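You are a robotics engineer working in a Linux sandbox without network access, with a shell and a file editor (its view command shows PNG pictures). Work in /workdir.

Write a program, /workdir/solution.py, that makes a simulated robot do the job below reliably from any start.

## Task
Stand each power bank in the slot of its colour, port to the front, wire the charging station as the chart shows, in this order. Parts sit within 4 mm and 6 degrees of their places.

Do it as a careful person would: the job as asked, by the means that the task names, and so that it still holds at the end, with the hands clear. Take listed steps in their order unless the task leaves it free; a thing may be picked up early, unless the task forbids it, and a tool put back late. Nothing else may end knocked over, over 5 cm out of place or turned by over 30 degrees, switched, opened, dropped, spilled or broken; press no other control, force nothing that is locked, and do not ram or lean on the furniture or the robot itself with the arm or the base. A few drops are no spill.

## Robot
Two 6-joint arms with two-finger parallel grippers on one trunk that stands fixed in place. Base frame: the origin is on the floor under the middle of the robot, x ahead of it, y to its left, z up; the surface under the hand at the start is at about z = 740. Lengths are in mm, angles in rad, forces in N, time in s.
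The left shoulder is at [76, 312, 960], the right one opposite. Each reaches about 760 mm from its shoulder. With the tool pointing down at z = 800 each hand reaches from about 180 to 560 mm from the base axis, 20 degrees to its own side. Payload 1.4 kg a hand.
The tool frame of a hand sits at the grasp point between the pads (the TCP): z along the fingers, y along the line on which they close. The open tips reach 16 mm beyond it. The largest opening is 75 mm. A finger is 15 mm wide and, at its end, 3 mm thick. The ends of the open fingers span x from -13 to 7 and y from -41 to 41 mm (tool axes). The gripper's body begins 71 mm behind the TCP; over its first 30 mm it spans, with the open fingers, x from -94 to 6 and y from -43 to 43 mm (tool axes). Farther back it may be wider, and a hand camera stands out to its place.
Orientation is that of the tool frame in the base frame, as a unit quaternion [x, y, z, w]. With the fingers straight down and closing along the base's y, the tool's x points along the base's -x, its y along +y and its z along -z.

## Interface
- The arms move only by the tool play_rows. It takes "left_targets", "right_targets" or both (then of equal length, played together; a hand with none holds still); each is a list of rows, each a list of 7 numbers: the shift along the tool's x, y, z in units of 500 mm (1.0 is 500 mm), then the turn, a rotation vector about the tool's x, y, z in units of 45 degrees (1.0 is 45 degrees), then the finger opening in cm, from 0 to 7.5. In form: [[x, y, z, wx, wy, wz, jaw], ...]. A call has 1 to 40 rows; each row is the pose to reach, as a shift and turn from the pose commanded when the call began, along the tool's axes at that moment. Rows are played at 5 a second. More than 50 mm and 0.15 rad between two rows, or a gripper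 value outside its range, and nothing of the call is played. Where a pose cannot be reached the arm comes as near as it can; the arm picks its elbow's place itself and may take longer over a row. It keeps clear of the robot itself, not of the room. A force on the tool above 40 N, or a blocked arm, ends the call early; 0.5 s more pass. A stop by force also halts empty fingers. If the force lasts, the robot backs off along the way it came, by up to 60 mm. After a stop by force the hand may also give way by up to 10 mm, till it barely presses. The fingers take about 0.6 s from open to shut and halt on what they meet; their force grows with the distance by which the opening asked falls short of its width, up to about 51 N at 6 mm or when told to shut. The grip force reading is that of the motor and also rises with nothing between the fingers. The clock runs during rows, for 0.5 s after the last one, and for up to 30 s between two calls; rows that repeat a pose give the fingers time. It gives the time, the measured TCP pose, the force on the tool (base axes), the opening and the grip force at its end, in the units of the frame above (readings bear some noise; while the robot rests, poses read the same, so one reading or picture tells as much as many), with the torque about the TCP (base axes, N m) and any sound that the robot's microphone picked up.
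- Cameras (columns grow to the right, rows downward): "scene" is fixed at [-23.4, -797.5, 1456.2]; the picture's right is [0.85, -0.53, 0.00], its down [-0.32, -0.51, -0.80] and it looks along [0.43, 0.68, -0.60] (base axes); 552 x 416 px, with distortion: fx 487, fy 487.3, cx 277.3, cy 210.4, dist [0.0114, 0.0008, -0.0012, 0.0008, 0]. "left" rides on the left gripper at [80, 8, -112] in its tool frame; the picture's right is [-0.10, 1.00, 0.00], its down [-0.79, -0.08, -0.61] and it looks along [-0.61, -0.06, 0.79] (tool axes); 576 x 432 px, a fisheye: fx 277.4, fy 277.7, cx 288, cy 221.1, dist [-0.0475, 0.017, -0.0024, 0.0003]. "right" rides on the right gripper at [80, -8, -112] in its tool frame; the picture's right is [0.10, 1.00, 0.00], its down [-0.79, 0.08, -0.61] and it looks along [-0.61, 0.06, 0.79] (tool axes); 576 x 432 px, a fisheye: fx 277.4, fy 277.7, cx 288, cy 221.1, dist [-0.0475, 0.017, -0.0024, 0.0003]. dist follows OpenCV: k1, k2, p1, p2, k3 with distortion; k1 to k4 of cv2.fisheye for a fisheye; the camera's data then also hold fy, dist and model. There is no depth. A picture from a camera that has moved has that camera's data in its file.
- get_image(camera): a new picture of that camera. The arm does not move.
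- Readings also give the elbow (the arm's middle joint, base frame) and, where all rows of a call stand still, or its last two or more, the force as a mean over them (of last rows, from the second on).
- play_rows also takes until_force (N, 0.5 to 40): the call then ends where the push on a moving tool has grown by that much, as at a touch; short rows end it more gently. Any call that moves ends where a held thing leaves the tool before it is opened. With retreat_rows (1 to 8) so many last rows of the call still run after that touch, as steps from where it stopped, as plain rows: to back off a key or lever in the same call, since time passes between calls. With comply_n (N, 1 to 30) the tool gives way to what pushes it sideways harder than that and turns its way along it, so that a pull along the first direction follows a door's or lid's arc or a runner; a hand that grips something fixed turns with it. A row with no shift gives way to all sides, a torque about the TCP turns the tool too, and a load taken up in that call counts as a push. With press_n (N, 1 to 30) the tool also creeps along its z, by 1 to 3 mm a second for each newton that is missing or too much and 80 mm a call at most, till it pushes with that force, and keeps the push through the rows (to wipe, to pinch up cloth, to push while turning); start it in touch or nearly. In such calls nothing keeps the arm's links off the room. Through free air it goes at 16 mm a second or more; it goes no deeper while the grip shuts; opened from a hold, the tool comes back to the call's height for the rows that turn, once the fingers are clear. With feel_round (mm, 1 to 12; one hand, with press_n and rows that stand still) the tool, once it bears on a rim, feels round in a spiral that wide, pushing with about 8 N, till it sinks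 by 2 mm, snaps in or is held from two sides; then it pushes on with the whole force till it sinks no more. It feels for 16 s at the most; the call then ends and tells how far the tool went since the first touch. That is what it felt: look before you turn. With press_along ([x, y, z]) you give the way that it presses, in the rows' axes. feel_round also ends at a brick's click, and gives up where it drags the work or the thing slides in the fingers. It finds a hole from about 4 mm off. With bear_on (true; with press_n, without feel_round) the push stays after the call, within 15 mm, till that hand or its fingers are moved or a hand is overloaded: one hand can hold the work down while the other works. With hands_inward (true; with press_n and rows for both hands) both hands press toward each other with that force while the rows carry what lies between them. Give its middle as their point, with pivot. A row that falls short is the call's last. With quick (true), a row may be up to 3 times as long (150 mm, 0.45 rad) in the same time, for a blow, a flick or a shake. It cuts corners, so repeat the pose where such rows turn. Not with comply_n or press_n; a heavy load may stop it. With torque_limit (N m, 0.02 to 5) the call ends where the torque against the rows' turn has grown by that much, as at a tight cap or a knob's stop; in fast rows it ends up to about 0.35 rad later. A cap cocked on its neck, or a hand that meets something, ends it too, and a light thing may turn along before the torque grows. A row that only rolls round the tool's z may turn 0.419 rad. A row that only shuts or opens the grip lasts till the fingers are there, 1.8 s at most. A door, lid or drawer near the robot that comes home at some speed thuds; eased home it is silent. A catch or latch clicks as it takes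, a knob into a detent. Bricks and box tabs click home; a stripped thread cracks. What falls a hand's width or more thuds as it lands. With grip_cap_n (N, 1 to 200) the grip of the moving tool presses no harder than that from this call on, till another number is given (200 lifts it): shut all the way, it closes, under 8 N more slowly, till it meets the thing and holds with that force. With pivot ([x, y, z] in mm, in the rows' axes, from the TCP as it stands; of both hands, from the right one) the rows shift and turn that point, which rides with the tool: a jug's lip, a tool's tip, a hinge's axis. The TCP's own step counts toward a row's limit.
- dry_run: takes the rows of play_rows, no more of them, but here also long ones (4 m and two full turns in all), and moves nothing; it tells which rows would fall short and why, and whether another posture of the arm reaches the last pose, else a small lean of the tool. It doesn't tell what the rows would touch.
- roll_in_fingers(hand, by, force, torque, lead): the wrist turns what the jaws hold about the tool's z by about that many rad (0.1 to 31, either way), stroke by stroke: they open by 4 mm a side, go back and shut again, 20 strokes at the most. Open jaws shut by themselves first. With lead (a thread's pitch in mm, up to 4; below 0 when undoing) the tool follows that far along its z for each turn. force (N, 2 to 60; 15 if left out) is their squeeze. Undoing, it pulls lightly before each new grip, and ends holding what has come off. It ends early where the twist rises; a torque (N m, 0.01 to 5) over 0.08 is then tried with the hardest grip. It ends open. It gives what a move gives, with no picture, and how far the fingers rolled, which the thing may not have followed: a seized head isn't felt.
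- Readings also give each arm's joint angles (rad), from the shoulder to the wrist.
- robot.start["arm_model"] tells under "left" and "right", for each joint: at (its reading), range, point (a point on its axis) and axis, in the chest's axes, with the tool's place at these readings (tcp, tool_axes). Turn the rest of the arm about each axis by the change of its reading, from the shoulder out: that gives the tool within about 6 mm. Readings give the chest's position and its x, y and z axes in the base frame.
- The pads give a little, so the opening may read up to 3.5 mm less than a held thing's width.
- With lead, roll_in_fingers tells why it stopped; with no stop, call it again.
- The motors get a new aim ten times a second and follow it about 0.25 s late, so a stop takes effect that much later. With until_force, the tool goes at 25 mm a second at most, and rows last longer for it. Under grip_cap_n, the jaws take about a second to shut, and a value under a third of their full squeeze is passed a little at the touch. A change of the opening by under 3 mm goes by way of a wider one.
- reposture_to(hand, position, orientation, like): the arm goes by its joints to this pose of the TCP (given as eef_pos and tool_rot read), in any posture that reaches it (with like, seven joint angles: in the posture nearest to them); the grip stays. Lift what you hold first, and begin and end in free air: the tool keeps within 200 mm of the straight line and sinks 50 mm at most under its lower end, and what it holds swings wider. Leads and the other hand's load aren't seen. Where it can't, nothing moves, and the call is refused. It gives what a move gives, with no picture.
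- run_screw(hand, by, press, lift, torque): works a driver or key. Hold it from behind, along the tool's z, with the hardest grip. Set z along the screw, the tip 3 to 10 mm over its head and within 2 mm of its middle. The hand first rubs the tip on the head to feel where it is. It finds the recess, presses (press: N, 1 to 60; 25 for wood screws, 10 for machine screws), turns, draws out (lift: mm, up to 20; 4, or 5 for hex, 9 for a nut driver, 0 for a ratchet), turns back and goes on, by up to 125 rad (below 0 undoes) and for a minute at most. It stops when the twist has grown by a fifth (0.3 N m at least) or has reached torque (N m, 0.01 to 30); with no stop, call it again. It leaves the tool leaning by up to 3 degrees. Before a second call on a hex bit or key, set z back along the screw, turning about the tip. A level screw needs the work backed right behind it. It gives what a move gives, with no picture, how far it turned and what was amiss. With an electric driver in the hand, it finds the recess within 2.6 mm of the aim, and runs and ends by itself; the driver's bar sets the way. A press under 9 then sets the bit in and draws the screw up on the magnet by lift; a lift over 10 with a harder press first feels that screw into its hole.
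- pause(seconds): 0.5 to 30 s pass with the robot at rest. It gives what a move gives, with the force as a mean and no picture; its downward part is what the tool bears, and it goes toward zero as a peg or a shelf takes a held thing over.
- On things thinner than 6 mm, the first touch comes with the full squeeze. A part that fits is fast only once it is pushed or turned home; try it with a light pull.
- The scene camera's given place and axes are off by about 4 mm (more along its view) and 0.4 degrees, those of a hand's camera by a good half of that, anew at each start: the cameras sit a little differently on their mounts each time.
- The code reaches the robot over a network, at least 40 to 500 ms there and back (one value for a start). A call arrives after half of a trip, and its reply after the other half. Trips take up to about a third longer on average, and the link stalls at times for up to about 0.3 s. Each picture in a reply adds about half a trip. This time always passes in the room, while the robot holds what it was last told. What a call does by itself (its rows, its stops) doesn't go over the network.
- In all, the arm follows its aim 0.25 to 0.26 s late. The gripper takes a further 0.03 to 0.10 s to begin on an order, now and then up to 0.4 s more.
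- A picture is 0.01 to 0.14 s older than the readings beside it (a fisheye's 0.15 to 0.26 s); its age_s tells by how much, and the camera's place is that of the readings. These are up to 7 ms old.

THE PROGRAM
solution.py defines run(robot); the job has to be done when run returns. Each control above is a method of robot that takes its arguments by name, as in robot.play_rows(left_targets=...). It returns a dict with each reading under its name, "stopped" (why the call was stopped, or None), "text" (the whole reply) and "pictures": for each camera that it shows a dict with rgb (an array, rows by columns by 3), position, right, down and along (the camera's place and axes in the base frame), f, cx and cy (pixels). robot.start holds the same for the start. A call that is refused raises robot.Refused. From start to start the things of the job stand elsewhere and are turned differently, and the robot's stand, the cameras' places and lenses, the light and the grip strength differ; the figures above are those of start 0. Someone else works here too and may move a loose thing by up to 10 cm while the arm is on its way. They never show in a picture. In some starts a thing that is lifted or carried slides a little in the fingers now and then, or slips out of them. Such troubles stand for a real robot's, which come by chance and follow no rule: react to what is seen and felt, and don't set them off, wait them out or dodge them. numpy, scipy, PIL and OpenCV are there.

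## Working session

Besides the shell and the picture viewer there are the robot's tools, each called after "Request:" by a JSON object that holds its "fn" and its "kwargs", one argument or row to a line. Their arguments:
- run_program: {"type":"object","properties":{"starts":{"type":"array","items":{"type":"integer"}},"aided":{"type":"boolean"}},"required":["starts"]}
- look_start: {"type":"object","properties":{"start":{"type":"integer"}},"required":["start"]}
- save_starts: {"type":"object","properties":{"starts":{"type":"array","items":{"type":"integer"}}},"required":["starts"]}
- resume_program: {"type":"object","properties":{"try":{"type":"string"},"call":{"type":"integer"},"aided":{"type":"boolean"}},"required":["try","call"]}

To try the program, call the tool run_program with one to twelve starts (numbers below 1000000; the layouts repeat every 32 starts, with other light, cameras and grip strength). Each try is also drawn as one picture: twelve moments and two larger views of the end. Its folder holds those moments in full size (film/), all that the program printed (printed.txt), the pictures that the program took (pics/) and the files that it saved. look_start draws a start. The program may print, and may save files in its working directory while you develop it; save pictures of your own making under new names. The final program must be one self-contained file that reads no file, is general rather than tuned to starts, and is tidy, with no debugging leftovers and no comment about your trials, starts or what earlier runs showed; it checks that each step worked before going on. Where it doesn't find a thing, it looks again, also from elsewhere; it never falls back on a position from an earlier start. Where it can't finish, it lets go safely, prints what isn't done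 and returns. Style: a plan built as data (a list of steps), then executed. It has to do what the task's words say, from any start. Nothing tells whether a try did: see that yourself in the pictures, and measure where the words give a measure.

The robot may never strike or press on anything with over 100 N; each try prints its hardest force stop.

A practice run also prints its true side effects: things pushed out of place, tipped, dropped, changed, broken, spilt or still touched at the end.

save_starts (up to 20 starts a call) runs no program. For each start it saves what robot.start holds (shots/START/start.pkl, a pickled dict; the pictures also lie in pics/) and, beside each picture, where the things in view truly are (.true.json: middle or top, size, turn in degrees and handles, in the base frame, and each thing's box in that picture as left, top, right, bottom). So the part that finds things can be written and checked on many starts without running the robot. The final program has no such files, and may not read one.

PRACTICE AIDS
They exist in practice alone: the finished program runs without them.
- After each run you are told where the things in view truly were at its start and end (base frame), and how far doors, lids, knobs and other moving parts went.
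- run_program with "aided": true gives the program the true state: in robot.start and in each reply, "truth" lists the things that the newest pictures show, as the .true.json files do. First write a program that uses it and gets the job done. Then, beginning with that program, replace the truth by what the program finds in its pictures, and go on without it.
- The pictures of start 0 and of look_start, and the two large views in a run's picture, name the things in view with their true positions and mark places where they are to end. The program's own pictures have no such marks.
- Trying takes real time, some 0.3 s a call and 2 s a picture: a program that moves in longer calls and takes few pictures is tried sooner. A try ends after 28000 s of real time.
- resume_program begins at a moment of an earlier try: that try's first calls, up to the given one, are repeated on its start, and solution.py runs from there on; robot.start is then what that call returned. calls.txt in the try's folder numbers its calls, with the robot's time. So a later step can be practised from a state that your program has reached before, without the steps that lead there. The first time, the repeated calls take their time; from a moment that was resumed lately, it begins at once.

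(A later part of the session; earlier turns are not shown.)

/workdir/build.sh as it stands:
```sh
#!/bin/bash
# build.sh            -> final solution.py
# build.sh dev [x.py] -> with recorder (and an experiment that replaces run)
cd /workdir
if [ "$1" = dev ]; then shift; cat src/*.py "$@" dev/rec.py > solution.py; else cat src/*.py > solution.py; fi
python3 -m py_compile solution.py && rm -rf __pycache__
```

Request:
{"fn": "run_program", "kwargs": {
  "starts": [1047,1027,1029,1032,1033,1034,1035,1037,1038,1040,1041,1042],
  "aided": true
}}

```text
start 1047: the program ran to its end; ended at 1028 s after 388 calls; force stops 0; side effects: none; picture: runs/030_start1047/film.png
truly, at the start (base frame, mm): power bank middle [517.0, 297.0, 768.0], turned -78.0 degrees; power bank middle [491.0, 418.0, 768.0], turned 102.0 degrees; power bank middle [538.0, 210.0, 768.0], turned -98.0 degrees; red lead middle [303.0, 258.0, 742.0]; large plug middle [332.0, 163.0, 744.0], turned -152.0 degrees; small plug middle [367.0, 183.0, 744.0], turned -152.0 degrees; green lead middle [397.0, -547.0, 743.0]; large plug middle [462.0, -470.0, 745.0], turned -29.0 degrees; small plug middle [423.0, -452.0, 744.0], turned -27.0 degrees; blue lead middle [676.0, 350.0, 742.0]; large plug middle [635.0, 259.0, 744.0], turned 167.0 degrees; small plug middle [674.0, 251.0, 744.0], turned 167.0 degrees; yellow lead middle [470.0, -480.0, 742.0]; large plug middle [466.0, -381.0, 744.0], turned 14.0 degrees; small plug middle [428.0, -392.0, 744.0], turned 13.0 degrees; black lead middle [726.0, -454.0, 742.0]
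truly, at the end (base frame, mm): power bank middle [561.0, 158.0, 774.0], turned -89.0 degrees; power bank middle [560.0, 109.0, 774.0], turned -90.0 degrees; power bank middle [559.0, 61.0, 774.0], turned -90.0 degrees; red lead middle [411.0, 69.0, 757.0]; large plug middle [497.0, -14.0, 772.0], turned -90.0 degrees; small plug middle [497.0, 157.0, 773.0], turned -89.0 degrees; green lead middle [409.0, 28.0, 757.0]; large plug middle [497.0, -52.0, 772.0], turned -90.0 degrees; small plug middle [496.0, 109.0, 774.0], turned -90.0 degrees; blue lead middle [407.0, -16.0, 755.0]; large plug middle [497.0, -89.0, 772.0], turned -93.0 degrees; small plug middle [495.0, 61.0, 774.0], turned -90.0 degrees; yellow lead middle [465.0, -201.0, 753.0]; large plug middle [497.0, -128.0, 772.0], turned -90.0 degrees; small plug middle [496.0, -255.0, 772.0], turned -90.0 degrees; black lead middle [415.0, -254.0, 753.0]
first True True 320
pulled black round plug supply 19 [-41.7   1.6 -11.8] True
second True True

start 1027: the program ran to its end; ended at 823 s after 364 calls; force stops 0; side effects: none; picture: runs/030_start1027/film.png
truly, at the start (base frame, mm): power bank middle [475.0, 386.0, 768.0], turned -94.0 degrees; power bank middle [516.0, 510.0, 768.0], turned -124.0 degrees; power bank middle [504.0, 335.0, 768.0], turned -79.0 degrees; red lead middle [336.0, 284.0, 742.0]; large plug middle [329.0, 184.0, 744.0], turned -172.0 degrees; small plug middle [369.0, 191.0, 744.0], turned -172.0 degrees; green lead middle [267.0, -424.0, 742.0]; large plug middle [339.0, -355.0, 744.0], turned -35.0 degrees; small plug middle [305.0, -333.0, 744.0], turned -35.0 degrees; blue lead middle [680.0, 377.0, 742.0]; large plug middle [616.0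, 301.0, 744.0], turned 151.0 degrees; small plug middle [652.0, 283.0, 744.0], turned 151.0 degrees; yellow lead middle [489.0, -429.0, 742.0]; large plug middle [491.0, -330.0, 744.0], turned 10.0 degrees; small plug middle [452.0, -338.0, 744.0], turned 10.0 degrees; black lead middle [610.0, -462.0, 742.0]
truly, at the end (base frame, mm): power bank middle [509.0, 258.0, 774.0], turned -89.0 degrees; power bank middle [511.0, 210.0, 774.0], turned -90.0 degrees; power bank middle [511.0, 162.0, 774.0], turned -89.0 degrees; red lead middle [360.0, 168.0, 756.0]; large plug middle [447.0, 86.0, 772.0], turned -90.0 degrees; small plug middle [445.0, 257.0, 773.0], turned -88.0 degrees; green lead middle [360.0, 129.0, 757.0]; large plug middle [447.0, 48.0, 772.0], turned -90.0 degrees; small plug middle [446.0, 210.0, 774.0], turned -90.0 degrees; blue lead middle [359.0, 82.0, 755.0]; large plug middle [447.0, 10.0, 772.0], turned -90.0 degrees; small plug middle [446.0, 161.0, 774.0], turned -89.0 degrees; yellow lead middle [415.0, -102.0, 752.0]; large plug middle [447.0, -28.0, 772.0], turned -90.0 degrees; small plug middle [446.0, -155.0, 772.0], turned -90.0 degrees; black lead middle [364.0, -154.0, 753.0]
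first True True 301
pulled green small plug green bank 19 [-39.5  -0.5 -10.5] True
second True True

start 1029: the program ran to its end; ended at 850 s after 362 calls; force stops 0; side effects: none; picture: runs/030_start1029/film.png
truly, at the start (base frame, mm): power bank middle [488.0, 346.0, 768.0], turned -97.0 degrees; power bank middle [513.0, 437.0, 768.0], turned 150.0 degrees; power bank middle [374.0, 173.0, 768.0], turned -87.0 degrees; red lead middle [403.0, 352.0, 742.0]; large plug middle [395.0, 253.0, 744.0], turned -173.0 degrees; small plug middle [435.0, 259.0, 744.0], turned -173.0 degrees; green lead middle [318.0, -471.0, 742.0]; large plug middle [375.0, -389.0, 744.0], turned -24.0 degrees; small plug middle [338.0, -375.0, 744.0], turned -24.0 degrees; blue lead middle [600.0, 343.0, 742.0]; large plug middle [522.0, 280.0, 744.0], turned 141.0 degrees; small plug middle [554.0, 256.0, 744.0], turned 141.0 degrees; yellow lead middle [402.0, -411.0, 742.0]; large plug middle [449.0, -323.0, 744.0], turned -16.0 degrees; small plug middle [410.0, -313.0, 744.0], turned -17.0 degrees; black lead middle [678.0, -464.0, 742.0]
truly, at the end (base frame, mm): power bank middle [511.0, 208.0, 774.0], turned -89.0 degrees; power bank middle [510.0, 160.0, 774.0], turned -90.0 degrees; power bank middle [511.0, 111.0, 774.0], turned -90.0 degrees; red lead middle [361.0, 121.0, 756.0]; large plug middle [447.0, 36.0, 772.0], turned -90.0 degrees; small plug middle [446.0, 207.0, 774.0], turned -89.0 degrees; green lead middle [360.0, 81.0, 757.0]; large plug middle [447.0, -2.0, 772.0], turned -90.0 degrees; small plug middle [446.0, 160.0, 774.0], turned -90.0 degrees; blue lead middle [359.0, 32.0, 755.0]; large plug middle [447.0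, -40.0, 772.0], turned -90.0 degrees; small plug middle [447.0, 111.0, 774.0], turned -90.0 degrees; yellow lead middle [367.0, -144.0, 756.0]; large plug middle [447.0, -78.0, 771.0], turned -90.0 degrees; small plug middle [446.0, -205.0, 772.0], turned -90.0 degrees; black lead middle [364.0, -208.0, 753.0]
first True True 300
pulled yellow large plug hub DOCK 19 [-14.3  -3.2  -6.5] True
second True True

start 1032: the program ran to its end; ended at 762 s after 337 calls; force stops 0; side effects: none; picture: runs/030_start1032/film.png
truly, at the start (base frame, mm): power bank middle [461.0, 307.0, 768.0], turned -83.0 degrees; power bank middle [558.0, 411.0, 768.0], turned 5.0 degrees; power bank middle [480.0, 248.0, 768.0], turned -79.0 degrees; red lead middle [253.0, 197.0, 742.0]; large plug middle [267.0, 99.0, 744.0], turned -160.0 degrees; small plug middle [304.0, 113.0, 744.0], turned -160.0 degrees; green lead middle [318.0, -445.0, 742.0]; large plug middle [314.0, -346.0, 744.0], turned 14.0 degrees; small plug middle [275.0, -357.0, 744.0], turned 14.0 degrees; blue lead middle [659.0, 207.0, 742.0]; large plug middle [678.0, 109.0, 744.0], turned -158.0 degrees; small plug middle [714.0, 125.0, 744.0], turned -158.0 degrees; yellow lead middle [395.0, -488.0, 742.0]; large plug middle [417.0, -391.0, 744.0], turned -1.0 degrees; small plug middle [377.0, -392.0, 744.0], turned -1.0 degrees; black lead middle [525.0, -515.0, 742.0]
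truly, at the end (base frame, mm): power bank middle [510.0, 158.0, 774.0], turned -89.0 degrees; power bank middle [511.0, 110.0, 774.0], turned -89.0 degrees; power bank middle [510.0, 62.0, 774.0], turned -90.0 degrees; red lead middle [361.0, 69.0, 757.0]; large plug middle [447.0, -14.0, 772.0], turned -90.0 degrees; small plug middle [446.0, 157.0, 774.0], turned -89.0 degrees; green lead middle [360.0, 30.0, 758.0]; large plug middle [447.0, -52.0, 772.0], turned -90.0 degrees; small plug middle [447.0, 109.0, 774.0], turned -89.0 degrees; blue lead middle [358.0, -17.0, 755.0]; large plug middle [447.0, -90.0, 772.0], turned -90.0 degrees; small plug middle [446.0, 62.0, 774.0], turned -90.0 degrees; yellow lead middle [415.0, -200.0, 753.0]; large plug middle [447.0, -128.0, 772.0], turned -90.0 degrees; small plug middle [445.0, -255.0, 772.0], turned -90.0 degrees; black lead middle [378.0, -262.0, 752.0]
first True True 274
pulled yellow small plug dock 19 [-17.5  -4.5  -7.4] True
second True True

start 1033: the program ran to its end; ended at 863 s after 384 calls; force stops 0; side effects: none; picture: runs/030_start1033/film.png
truly, at the start (base frame, mm): power bank middle [485.0, 406.0, 768.0], turned -81.0 degrees; power bank middle [496.0, 549.0, 768.0], turned -112.0 degrees; power bank middle [390.0, 232.0, 768.0], turned -71.0 degrees; red lead middle [402.0, 426.0, 742.0]; large plug middle [404.0, 327.0, 744.0], turned -167.0 degrees; small plug middle [443.0, 337.0, 744.0], turned -167.0 degrees; green lead middle [298.0, -396.0, 742.0]; large plug middle [367.0, -326.0, 744.0], turned -33.0 degrees; small plug middle [333.0, -305.0, 744.0], turned -33.0 degrees; blue lead middle [597.0, 414.0, 742.0]; large plug middle [610.0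, 315.0, 744.0], turned -161.0 degrees; small plug middle [647.0, 329.0, 744.0], turned -161.0 degrees; yellow lead middle [500.0, -417.0, 742.0]; large plug middle [488.0, -318.0, 744.0], turned 18.0 degrees; small plug middle [451.0, -331.0, 744.0], turned 18.0 degrees; black lead middle [609.0, -461.0, 742.0]
truly, at the end (base frame, mm): power bank middle [511.0, 257.0, 774.0], turned -90.0 degrees; power bank middle [511.0, 210.0, 774.0], turned -90.0 degrees; power bank middle [509.0, 161.0, 774.0], turned -90.0 degrees; red lead middle [362.0, 170.0, 756.0]; large plug middle [447.0, 86.0, 772.0], turned -90.0 degrees; small plug middle [447.0, 257.0, 774.0], turned -90.0 degrees; green lead middle [360.0, 131.0, 758.0]; large plug middle [447.0, 48.0, 772.0], turned -90.0 degrees; small plug middle [447.0, 210.0, 774.0], turned -90.0 degrees; blue lead middle [358.0, 81.0, 756.0]; large plug middle [447.0, 10.0, 772.0], turned -90.0 degrees; small plug middle [445.0, 161.0, 774.0], turned -90.0 degrees; yellow lead middle [412.0, -101.0, 752.0]; large plug middle [447.0, -28.0, 772.0], turned -90.0 degrees; small plug middle [446.0, -155.0, 772.0], turned -90.0 degrees; black lead middle [364.0, -155.0, 752.0]
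first True True 291
pulled red small plug red bank 24 [-20.3  -1.3 -10.4] True
Trouble: the red small plug has slid in the fingers.
second True True

start 1034: the program ran to its end; ended at 841 s after 365 calls; force stops 1, the hardest at 40 N; side effects: none; picture: runs/030_start1034/film.png
truly, at the start (base frame, mm): power bank middle [470.0, 447.0, 768.0], turned -84.0 degrees; power bank middle [515.0, 533.0, 768.0], turned -110.0 degrees; power bank middle [481.0, 355.0, 768.0], turned -90.0 degrees; red lead middle [268.0, 368.0, 742.0]; large plug middle [311.0, 278.0, 744.0], turned -143.0 degrees; small plug middle [342.0, 304.0, 744.0], turned -143.0 degrees; green lead middle [428.0, -318.0, 742.0]; large plug middle [408.0, -218.0, 744.0], turned 33.0 degrees; small plug middle [375.0, -241.0, 744.0], turned 33.0 degrees; blue lead middle [712.0, 439.0, 742.0]; large plug middle [701.0, 340.0, 744.0], turned -175.0 degrees; small plug middle [740.0, 345.0, 744.0], turned -175.0 degrees; yellow lead middle [490.0, -370.0, 742.0]; large plug middle [493.0, -271.0, 744.0], turned 10.0 degrees; small plug middle [454.0, -279.0, 744.0], turned 10.0 degrees; black lead middle [609.0, -366.0, 742.0]
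truly, at the end (base frame, mm): power bank middle [511.0, 308.0, 774.0], turned -89.0 degrees; power bank middle [510.0, 260.0, 774.0], turned -90.0 degrees; power bank middle [511.0, 212.0, 774.0], turned -89.0 degrees; red lead middle [361.0, 219.0, 756.0]; large plug middle [447.0, 136.0, 772.0], turned -90.0 degrees; small plug middle [447.0, 307.0, 773.0], turned -89.0 degrees; green lead middle [360.0, 185.0, 758.0]; large plug middle [447.0, 98.0, 772.0], turned -90.0 degrees; small plug middle [446.0, 259.0, 774.0], turned -90.0 degrees; blue lead middle [359.0, 132.0, 755.0]; large plug middle [447.0, 60.0, 772.0], turned -90.0 degrees; small plug middle [447.0, 211.0, 773.0], turned -89.0 degrees; yellow lead middle [415.0, -54.0, 753.0]; large plug middle [447.0, 22.0, 772.0], turned -90.0 degrees; small plug middle [446.0, -105.0, 772.0], turned -90.0 degrees; black lead middle [364.0, -105.0, 753.0]
Trouble: stopped in row 1 (left hand): the force on the tool passed its limit at 40 N (the readings are from after the stop); the commanded pose is now the measured one.
first True True 305
pulled yellow small plug dock 19 [-16.1   1.1  -7.3] True
second True True

start 1035: the program ran to its end; ended at 959 s after 421 calls; force stops 0; side effects: none; picture: runs/030_start1035/film.png
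truly, at the start (base frame, mm): power bank middle [461.0, 466.0, 768.0], turned 108.0 degrees; power bank middle [526.0, 575.0, 768.0], turned 133.0 degrees; power bank middle [477.0, 347.0, 768.0], turned -91.0 degrees; red lead middle [363.0, 503.0, 742.0]; large plug middle [334.0, 408.0, 744.0], turned 175.0 degrees; small plug middle [374.0, 406.0, 744.0], turned 175.0 degrees; green lead middle [287.0, -295.0, 742.0]; large plug middle [350.0, -218.0, 744.0], turned -28.0 degrees; small plug middle [314.0, -200.0, 744.0], turned -28.0 degrees; blue lead middle [564.0, 475.0, 742.0]; large plug middle [575.0, 376.0, 744.0], turned -162.0 degrees; small plug middle [613.0, 390.0, 744.0], turned -162.0 degrees; yellow lead middle [453.0, -380.0, 742.0]; large plug middle [493.0, -289.0, 744.0], turned -13.0 degrees; small plug middle [454.0, -281.0, 744.0], turned -13.0 degrees; black lead middle [614.0, -414.0, 742.0]
truly, at the end (base frame, mm): power bank middle [511.0, 308.0, 774.0], turned -90.0 degrees; power bank middle [510.0, 260.0, 774.0], turned -90.0 degrees; power bank middle [511.0, 212.0, 774.0], turned -89.0 degrees; red lead middle [362.0, 221.0, 756.0]; large plug middle [447.0, 136.0, 772.0], turned -90.0 degrees; small plug middle [447.0, 308.0, 774.0], turned -90.0 degrees; green lead middle [360.0, 181.0, 757.0]; large plug middle [447.0, 98.0, 772.0], turned -90.0 degrees; small plug middle [446.0, 261.0, 774.0], turned -90.0 degrees; blue lead middle [359.0, 131.0, 755.0]; large plug middle [447.0, 60.0, 772.0], turned -90.0 degrees; small plug middle [447.0, 211.0, 774.0], turned -89.0 degrees; yellow lead middle [416.0, -56.0, 753.0]; large plug middle [447.0, 22.0, 772.0], turned -90.0 degrees; small plug middle [446.0, -105.0,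 772.0], turned -90.0 degrees; black lead middle [364.0, -105.0, 754.0]
Trouble: stopped in row 8 (left hand): the held thing left the tool; the commanded pose is now the measured one.
first True True 356
pulled red small plug red bank 19 [-18.1  -0.4  -8.8] True
second True True

start 1037: the program ran to its end; ended at 855 s after 379 calls; force stops 0; side effects: none; picture: runs/030_start1037/film.png
truly, at the start (base frame, mm): power bank middle [531.0, 463.0, 768.0], turned -78.0 degrees; power bank middle [574.0, 592.0, 768.0], turned -139.0 degrees; power bank middle [404.0, 249.0, 768.0], turned 88.0 degrees; red lead middle [371.0, 427.0, 742.0]; large plug middle [375.0, 327.0, 744.0], turned -166.0 degrees; small plug middle [414.0, 338.0, 744.0], turned -166.0 degrees; green lead middle [391.0, -322.0, 742.0]; large plug middle [468.0, -259.0, 744.0], turned -39.0 degrees; small plug middle [436.0, -235.0, 744.0], turned -39.0 degrees; blue lead middle [707.0, 474.0, 742.0]; large plug middle [704.0, 374.0, 744.0], turned -170.0 degrees; yellow lead middle [542.0, -374.0, 742.0]; large plug middle [565.0, -278.0, 744.0], turned -2.0 degrees; small plug middle [525.0, -278.0, 744.0], turned -2.0 degrees; black lead middle [764.0, -362.0, 742.0]; round plug middle [762.0, -263.0, 745.0], turned 13.0 degrees
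truly, at the end (base frame, mm): power bank middle [561.0, 308.0, 774.0], turned -89.0 degrees; power bank middle [561.0, 260.0, 774.0], turned -90.0 degrees; power bank middle [561.0, 211.0, 774.0], turned -89.0 degrees; red lead middle [411.0, 220.0, 756.0]; large plug middle [497.0, 136.0, 772.0], turned -90.0 degrees; small plug middle [497.0, 307.0, 774.0], turned -89.0 degrees; green lead middle [410.0, 180.0, 757.0]; large plug middle [497.0, 98.0, 772.0], turned -90.0 degrees; small plug middle [497.0, 259.0, 774.0], turned -89.0 degrees; blue lead middle [409.0, 133.0, 755.0]; large plug middle [497.0, 60.0, 772.0], turned -90.0 degrees; small plug middle [497.0, 211.0, 774.0], turned -89.0 degrees; yellow lead middle [465.0, -54.0, 752.0]; large plug middle [497.0, 22.0, 772.0], turned -90.0 degrees; small plug middle [496.0, -105.0, 772.0], turned -90.0 degrees; black lead middle [414.0, -105.0, 754.0]
first True True 309
pulled blue large plug hub 3 19 [-12.2  -2.5  -2.8] True
second True True

start 1038: the program ran to its end; ended at 866 s after 363 calls; force stops 0; side effects: none; picture: runs/030_start1038/film.png
truly, at the start (base frame, mm): power bank middle [477.0, 391.0, 768.0], turned -102.0 degrees; power bank middle [486.0, 482.0, 768.0], turned 159.0 degrees; power bank middle [496.0, 320.0, 768.0], turned -102.0 degrees; red lead middle [312.0, 409.0, 742.0]; large plug middle [290.0, 312.0, 744.0], turned 179.0 degrees; small plug middle [330.0, 312.0, 744.0], turned 179.0 degrees; green lead middle [372.0, -304.0, 742.0]; large plug middle [337.0, -211.0, 744.0], turned 32.0 degrees; small plug middle [304.0, -233.0, 744.0], turned 32.0 degrees; blue lead middle [602.0, 403.0, 742.0]; large plug middle [637.0, 310.0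, 744.0], turned -148.0 degrees; small plug middle [670.0, 332.0, 744.0], turned -148.0 degrees; yellow lead middle [454.0, -345.0, 742.0]; large plug middle [432.0, -248.0, 744.0], turned 24.0 degrees; small plug middle [396.0, -265.0, 744.0], turned 24.0 degrees; black lead middle [666.0, -452.0, 742.0]
truly, at the end (base frame, mm): power bank middle [511.0, 258.0, 774.0], turned -89.0 degrees; power bank middle [511.0, 210.0, 774.0], turned -89.0 degrees; power bank middle [511.0, 161.0, 774.0], turned -90.0 degrees; red lead middle [362.0, 169.0, 755.0]; large plug middle [447.0, 86.0, 772.0], turned -90.0 degrees; small plug middle [447.0, 257.0, 774.0], turned -89.0 degrees; green lead middle [393.0, 131.0, 759.0]; large plug middle [447.0, 48.0, 772.0], turned -90.0 degrees; small plug middle [447.0, 209.0, 774.0], turned -89.0 degrees; blue lead middle [386.0, 82.0, 770.0]; large plug middle [447.0, 10.0, 772.0], turned -90.0 degrees; small plug middle [447.0, 161.0, 774.0], turned -90.0 degrees; yellow lead middle [368.0, -92.0, 755.0]; large plug middle [447.0, -28.0, 772.0], turned -90.0 degrees; small plug middle [446.0, -155.0, 772.0], turned -90.0 degrees; black lead middle [379.0, -166.0, 755.0]
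first True True 299
pulled green large plug hub 2 19 [-14.1  -5.   -9.1] True
second True True

start 1040: the program ran to its end; ended at 935 s after 402 calls; force stops 0; side effects: none; picture: runs/030_start1040/film.png
truly, at the start (base frame, mm): power bank middle [544.0, 492.0, 768.0], turned -84.0 degrees; power bank middle [536.0, 602.0, 768.0], turned 112.0 degrees; power bank middle [534.0, 422.0, 768.0], turned -82.0 degrees; red lead middle [421.0, 519.0, 742.0]; large plug middle [376.0, 430.0, 744.0], turned 165.0 degrees; small plug middle [415.0, 421.0, 744.0], turned 165.0 degrees; green lead middle [345.0, -251.0, 742.0]; large plug middle [418.0, -184.0, 744.0], turned -36.0 degrees; small plug middle [384.0, -161.0, 744.0], turned -36.0 degrees; blue lead middle [681.0, 505.0, 742.0]; large plug middle [667.0, 407.0, 744.0], turned -177.0 degrees; small plug middle [707.0, 410.0, 744.0], turned -177.0 degrees; yellow lead middle [488.0, -218.0, 742.0]; large plug middle [501.0, -120.0, 744.0], turned 4.0 degrees; small plug middle [461.0, -124.0, 744.0], turned 4.0 degrees; black lead middle [740.0, -288.0, 742.0]
truly, at the end (base frame, mm): power bank middle [561.0, 358.0, 774.0], turned -89.0 degrees; power bank middle [561.0, 310.0, 774.0], turned -90.0 degrees; power bank middle [561.0, 261.0, 774.0], turned -90.0 degrees; red lead middle [411.0, 270.0, 756.0]; large plug middle [497.0, 186.0, 772.0], turned -90.0 degrees; small plug middle [497.0, 357.0, 773.0], turned -89.0 degrees; green lead middle [410.0, 230.0, 757.0]; large plug middle [497.0, 148.0, 772.0], turned -90.0 degrees; small plug middle [496.0, 310.0, 774.0], turned -90.0 degrees; blue lead middle [409.0, 182.0, 755.0]; large plug middle [497.0,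 110.0, 772.0], turned -90.0 degrees; small plug middle [496.0, 261.0, 773.0], turned -90.0 degrees; yellow lead middle [417.0, 9.0, 756.0]; large plug middle [497.0, 72.0, 772.0], turned -90.0 degrees; small plug middle [496.0, -55.0, 772.0], turned -90.0 degrees; black lead middle [413.0, -58.0, 756.0]
first True True 328
pulled black round plug hub IN 19 [-15.6  -6.1 -12. ] True
Trouble: the black round plug has slid in the fingers.
second True True

start 1041: the program ran to its end; ended at 760 s after 337 calls; force stops 0; side effects: none; picture: runs/030_start1041/film.png
truly, at the start (base frame, mm): power bank middle [495.0, 428.0, 768.0], turned -91.0 degrees; power bank middle [455.0, 516.0, 768.0], turned -49.0 degrees; power bank middle [498.0, 367.0, 768.0], turned -98.0 degrees; red lead middle [369.0, 406.0, 742.0]; large plug middle [341.0, 310.0, 744.0], turned 176.0 degrees; small plug middle [381.0, 309.0, 744.0], turned 176.0 degrees; green lead middle [284.0, -305.0, 742.0]; large plug middle [355.0, -236.0, 744.0], turned -35.0 degrees; small plug middle [321.0, -215.0, 744.0], turned -35.0 degrees; blue lead middle [591.0, 507.0, 742.0]; large plug middle [597.0, 408.0, 744.0], turned -165.0 degrees; small plug middle [635.0, 419.0, 744.0], turned -165.0 degrees; yellow lead middle [476.0, -349.0, 742.0]; large plug middle [450.0, -253.0, 744.0], turned 27.0 degrees; small plug middle [415.0, -272.0, 744.0], turned 27.0 degrees; black lead middle [621.0, -406.0, 742.0]
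truly, at the end (base frame, mm): power bank middle [511.0, 308.0, 774.0], turned -89.0 degrees; power bank middle [510.0, 260.0, 774.0], turned -90.0 degrees; power bank middle [511.0, 212.0, 774.0], turned -90.0 degrees; red lead middle [361.0, 220.0, 757.0]; large plug middle [447.0, 136.0, 772.0], turned -90.0 degrees; green lead middle [360.0, 180.0, 757.0]; large plug middle [447.0, 98.0, 772.0], turned -90.0 degrees; small plug middle [446.0, 260.0, 774.0], turned -90.0 degrees; blue lead middle [359.0, 131.0, 755.0]; large plug middle [447.0, 60.0, 772.0], turned -90.0 degrees; small plug middle [447.0, 211.0, 774.0], turned -89.0 degrees; yellow lead middle [415.0, -55.0, 753.0]; large plug middle [447.0, 22.0, 772.0], turned -90.0 degrees; small plug middle [446.0, -105.0, 772.0], turned -90.0 degrees; black lead middle [364.0, -105.0, 753.0]; round plug middle [447.0, -202.0, 772.0], turned -90.0 degrees
first True True 276
pulled yellow small plug dock 19 [-18.4  -3.2  -7.6] True
second True True

start 1042: the program ran to its end; ended at 1016 s after 446 calls; force stops 0; side effects: none; picture: runs/030_start1042/film.png
truly, at the start (base frame, mm): power bank middle [515.0, 395.0, 768.0], turned -92.0 degrees; power bank middle [537.0, 447.0, 768.0], turned -86.0 degrees; power bank middle [549.0, 332.0, 768.0], turned -82.0 degrees; red lead middle [416.0, 360.0, 742.0]; large plug middle [429.0, 262.0, 744.0], turned -161.0 degrees; small plug middle [466.0, 276.0, 744.0], turned -161.0 degrees; green lead middle [486.0, -305.0, 744.0]; large plug middle [487.0, -208.0, 744.0], turned 6.0 degrees; small plug middle [447.0, -213.0, 744.0], turned 6.0 degrees; blue lead middle [681.0, 370.0, 742.0]; large plug middle [644.0, 277.0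, 744.0], turned 170.0 degrees; small plug middle [684.0, 271.0, 744.0], turned 170.0 degrees; yellow lead middle [511.0, -371.0, 742.0]; large plug middle [486.0, -275.0, 744.0], turned 26.0 degrees; small plug middle [450.0, -293.0, 744.0], turned 26.0 degrees; black lead middle [730.0, -396.0, 742.0]
truly, at the end (base frame, mm): power bank middle [560.0, 258.0, 774.0], turned -89.0 degrees; power bank middle [560.0, 210.0, 774.0], turned -90.0 degrees; power bank middle [560.0, 162.0, 774.0], turned -90.0 degrees; red lead middle [411.0, 170.0, 756.0]; large plug middle [497.0, 86.0, 772.0], turned -90.0 degrees; small plug middle [496.0, 257.0, 774.0], turned -89.0 degrees; green lead middle [409.0, 125.0, 757.0]; large plug middle [497.0, 48.0, 772.0], turned -90.0 degrees; small plug middle [496.0, 210.0, 774.0], turned -90.0 degrees; blue lead middle [408.0, 81.0, 755.0]; large plug middle [497.0, 10.0, 772.0], turned -90.0 degrees; small plug middle [495.0, 161.0, 774.0], turned -90.0 degrees; yellow lead middle [465.0, -105.0, 752.0]; large plug middle [497.0, -28.0, 772.0], turned -90.0 degrees; small plug middle [496.0, -155.0, 772.0], turned -90.0 degrees; black lead middle [414.0, -155.0, 753.0]
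Trouble: the blue bank doesn't stand right.
first True True 385
pulled yellow small plug dock 19 [-24.    2.5  -9.5] True
second True True
```

```bash
cd /workdir && ./build.sh && wc -l solution.py && awk 'length>120' src/*.py | head && tail -50 runs/030_start1042/log.txt | cut -c1-200
```

```text
2558 solution.py
 401   916 see_gap red bank 1.5 st True
 401   916 see_gap green bank 0.2 st True
 403   919 look [-26. 117.] left st True
 403   919 see_gap blue bank 1.6 st True
 403   919 see_gap hub 1 -0.5 st True
 405   922 look [-26.   3.] left st True
 405   922 see_gap hub 2 -0.2 st True
 405   922 see_gap hub 3 -0.5 st True
 407   926 look [-26. -73.] left st True
 407   926 see_gap hub DOCK -0.1 st True
 407   926 see_gap hub IN 0.0 st True
 410   936 look [ -26. -200.] right st True
 410   936 see_gap dock inf st True
 412   940 look [ -26. -165.] right st True
 412   940 see_gap dock inf st True
 414   944 look [ -26. -165.] right st True
 414   944 see_gap dock inf st True
 414   944 lose yellow small plug [ -73. -165.]
 416   947 look [ -26. -297.] right st True
 416   947 see_gap supply -0.5 st True
 416   947 === connect yellow small plug dock
 418   951 look [ -73. -165.] right st True
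 418   951 found yellow small plug [ -42.6 -185.5    4.4] h-13.8 p0.0 r-0.0 280 turn 14 | true small [465.0, -176.0, 746.0] h-13 tilt90 z[740.0, 752.0]
 420   955 see_again True [ -41.9 -187.     4.8] h-13.5 p0.0 r-0.0 fit 0.88/42 st True | true small [465.0, -176.0, 746.0] h-13 tilt90 z[740.0, 752.0]
 420   955 close_on right yellow small plug [ 467.7 -177.   743.6] yaw-14 lean-33 roll-0 open 27 cost 0.0
 421   959   stroke miss [-2.3  0.7  0.7] F [-6.6, -0.7, 5.7]
 422   960   shut 11.8
 423   962 holding 11.8 hold [0.2 0.  0.4] h0.0 p33.0 r0.0
 425   965 see_held True fit 1.00/16 change [ 0.7  0.   0.  -0.   2.1  0. ] open 11.8 st True
 428   972   stroke miss [-0.8 -0.7 -0.3] F [-5.8, -0.8, 3.2]
 428   972   TOUCH small dock [-0.8 -0.6 -0.7] -0.9
 429   976 HEARD snap
 429   976   AFTER True [ 6.15  0.47 -0.7 ]
 429   976 release yellow small plug [ -12.8 -164.6   31.3] h0.1 p-0.1 r0.1
 435   989 look [-26. 213.] left st True
 435   989 see_gap red bank 1.5 st True
 435   989 see_gap green bank 1.1 st True
 437   992 look [-26. 117.] left st True
 437   992 see_gap blue bank 1.4 st True
 437   992 see_gap hub 1 -0.6 st True
 439   995 look [-26.   3.] left st True
 439   995 see_gap hub 2 -0.1 st True
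 439   995 see_gap hub 3 -0.6 st True
 441   998 look [-26. -73.] left st True
 441   998 see_gap hub DOCK -0.1 st True
 441   998 see_gap hub IN 0.0 st True
 444  1009 look [ -26. -200.] right st True
 444  1009 see_gap dock -0.3 st True
 444  1009 see_gap supply -0.2 st True
 446  1016 cpu 37
```

```bash
cd /workdir && grep -n -i "trouble\|stand" runs/030_start1042/log.txt | head -20; cat runs/030_start1042/printed.txt | head -20
```

```text
15:  15    32 === stand blue bank
40:  56   124 TROUBLE in stand : the blue bank doesn't stand right
42:  56   124 === stand blue bank
66:  94   203 === stand red bank
80: 115   245 === stand green bank
Trouble: the blue bank doesn't stand right.
first True True 385
pulled yellow small plug dock 19 [-24.    2.5  -9.5] True
second True True
```

```bash
cd /workdir && sed -n 1,66p runs/030_start1042/log.txt | cut -c1-220
```

```text
  15    32 station [511.    9.7 739.9] h-0.2 p-0.0 r0.0 chart [240.    3.6   0.1] h7.9 p-0.0 r0.0
  15    32    red bank [  6.  386.   28.1] h-1.8 p-0.0 r-0.0 312 
  15    32    green bank [ 27.5 438.5  28.1] h4.1 p-0.0 r-0.0 344 
  15    32    blue bank [ 39.  321.7  28.1] h7.9 p0.0 r-0.0 250 
  15    32    red large plug [-80.4 251.7   4.6] h-71.0 p-0.0 r0.0 256 
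  15    32    red small plug [-42.8 264.7   4.6] h-70.6 p-0.0 r0.0 255 
  15    32    green large plug [ -22.9 -217.7    4.6] h94.8 p0.0 r0.0 275 
  15    32    green small plug [ -62.8 -221.8    4.6] h95.3 p0.0 r0.0 267 
  15    32    blue large plug None  
  15    32    blue small plug [173.8 259.4   4.6] h-97.0 p-0.0 r0.0 362 
  15    32    yellow large plug [ -23.4 -284.3    4.6] h115.2 p-0.0 r0.0 252 
  15    32    yellow small plug [ -58.8 -303.2    4.6] h116.6 p-0.0 r0.0 289 
  15    32    black round plug [ 229.3 -306.8    5.6] h96.2 p-0.0 r0.0 397 
  15    32    black round plug [ 189.2 -311.5    5.6] h95.8 p-0.0 r0.0 365 
  15    32 === stand blue bank
  17    44 look [ 40. 322.] left st True
  17    44 found blue bank [ 55.3 322.5  28.1] h-172.1 p0.0 r0.0 243 turn 172 | true power [549.0, 332.0, 768.0] h8 tilt0 z[740.0, 796.0]
  19    48 see_again True [ 45.6 323.2  23.5] h-171.4 p0.0 r0.0 fit 0.81/65 st True | true power [549.0, 332.0, 768.0] h8 tilt0 z[740.0, 796.0]
  21    50 see_again True [ 43.5 322.2  25.6] h-171.5 p0.0 r0.0 fit 0.92/73 st True | true power [549.0, 332.0, 768.0] h8 tilt0 z[740.0, 796.0]
  21    50 close_on left blue bank [555.1 331.9 773.4] yaw8 lean-15 roll-0 open 46 cost 0.0
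  22    54   stroke miss [-1.5 -2.  -0.7] F [-0.5, -1.3, 1.9]
  23    56   shut 21.6
  24    57 holding 21.6 hold [-0.1  0.  -6.7] h-180.0 p-14.6 r0.0
  24    57 rest blue bank [-82.  162.   28.1] h60.0 p0.0 r0.0 [430.  173.4 774.5] yaw-120 lean-15 roll-0
  27    67 see_held True fit 0.41/22 change [2.8 0.1 2.4 0.  0.5 0.1] open 21.6 st True
  28    69 release blue bank [-83.5 165.7  28.1] h60.4 p0.2 r0.6
  33    80 look [-84. 166.] left st True
  33    80 found blue bank [-83.7 167.2  28.1] h60.0 p-0.0 r-0.0 230 turn -60 | true power [426.0, 177.0, 768.0] h-120 tilt0 z[740.0, 796.0]
  35    84 see_again True [-83.5 167.7  28.2] h60.0 p-0.0 r-0.0 fit 0.94/75 st True | true power [426.0, 177.0, 768.0] h-120 tilt0 z[740.0, 796.0]
  35    84 close_on left blue bank [427.5 177.5 776. ] yaw60 lean-15 roll-0 open 46 cost 0.0
  36    87   stroke miss [-1.3 -0.4  0.3] F [0.1, -1.0, 1.1]
  37    89   shut 21.6
  38    90 holding 21.6 hold [-1.   0.  -7.5] h0.0 p15.1 r-0.0
  40    94 see_held True fit 0.34/18 change [-1.4  0.2  0.   0.   0.8 -0.1] open 21.6 st True
  43   101   stroke miss [-0.5 -0.  -9.7] F [0.0, -0.2, 1.0]
  47   109 release blue bank [ 49.8 151.2  37.7] h-0.4 p-3.5 r0.1
  52   118 see_port blue bank False [0.03 0.   2.  ] st True | true power [559.0, 161.0, 774.0] h-180 tilt0 z[746.0, 802.0]
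  54   120 see_port blue bank False [0.02 0.   2.  ] st True | true power [559.0, 161.0, 774.0] h-180 tilt0 z[746.0, 802.0]
  56   124 see_port blue bank False [0.02 0.   2.  ] st True | true power [559.0, 161.0, 774.0] h-180 tilt0 z[746.0, 802.0]
  56   124 TROUBLE in stand : the blue bank doesn't stand right
  56   124 recover
  56   124 === stand blue bank
  58   128 look [ 50. 151.] left st True
  58   128 found blue bank [ 49.1 151.5  34.3] h-0.3 p-0.0 r-0.0 232 turn 0 | true power [559.0, 161.0, 774.0] h-180 tilt0 z[746.0, 802.0]
  60   131 look [ 49. 151.] left st True
  60   131 look_for_port True [ 49.8 151.6  34.9] h179.9 p0.0 r0.0 | true power [559.0, 161.0, 774.0] h-180 tilt0 z[746.0, 802.0]
  62   136 see_again True [ 50.3 153.3  33.9] h179.8 p0.0 r0.0 fit 0.73/59 st True | true power [559.0, 161.0, 774.0] h-180 tilt0 z[746.0, 802.0]
  62   136 close_on left blue bank [561.4 163.1 781.7] yaw-0 lean-15 roll-0 open 46 cost 0.0
  63   139   stroke miss [-1.  -0.5 -0.2] F [0.6, -1.5, 1.9]
  64   140   shut 21.6
  65   142 holding 21.6 hold [-0.8  0.  -7.3] h-180.0 p-15.0 r0.0
  65   142 rest blue bank [-82. 140.  28.] h60.0 p0.0 r0.0 [429.7 151.  775.2] yaw-120 lean-15 roll-0
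  67   148 see_held True fit 0.42/24 change [-0.1  0.  -0.3  0.   0.1  0.1] open 21.6 st True
  68   151 release blue bank [-83.1 141.   27.7] h60.2 p0.1 r0.6
  73   160 look [-83. 141.] left st True
  73   160 found blue bank [-83.2 142.7  28. ] h59.7 p-0.0 r-0.0 230 turn -60 | true power [427.0, 152.0, 768.0] h60 tilt0 z[740.0, 796.0]
  75   165 see_again True [-83.3 143.1  28.2] h59.6 p-0.0 r-0.0 fit 0.96/77 st True | true power [427.0, 152.0, 768.0] h60 tilt0 z[740.0, 796.0]
  75   165 close_on left blue bank [427.8 153.1 776. ] yaw60 lean-15 roll-0 open 46 cost 0.0
  76   168   stroke miss [-0.4 -0.3 -0.5] F [-0.1, -1.0, 2.5]
  77   170   shut 21.6
  78   171 holding 21.6 hold [-1.6  0.  -7.1] h-0.0 p14.9 r-0.0
  80   176 see_held True fit 0.34/18 change [-0.8  0.2  0.1  0.   0.8 -0.1] open 21.6 st True
  83   182   stroke miss [-0.  -0.  -9.6] F [-0.3, 0.2, 0.0]
  89   195 release blue bank [ 50.5 152.   37.2] h-0.4 p-3.0 r0.7
  94   203 see_port blue bank True [ 0.78  0.64 -1.51] st True | true power [559.0, 162.0, 774.0] h-1 tilt0 z[746.0, 802.0]
  94   203 === stand red bank
```

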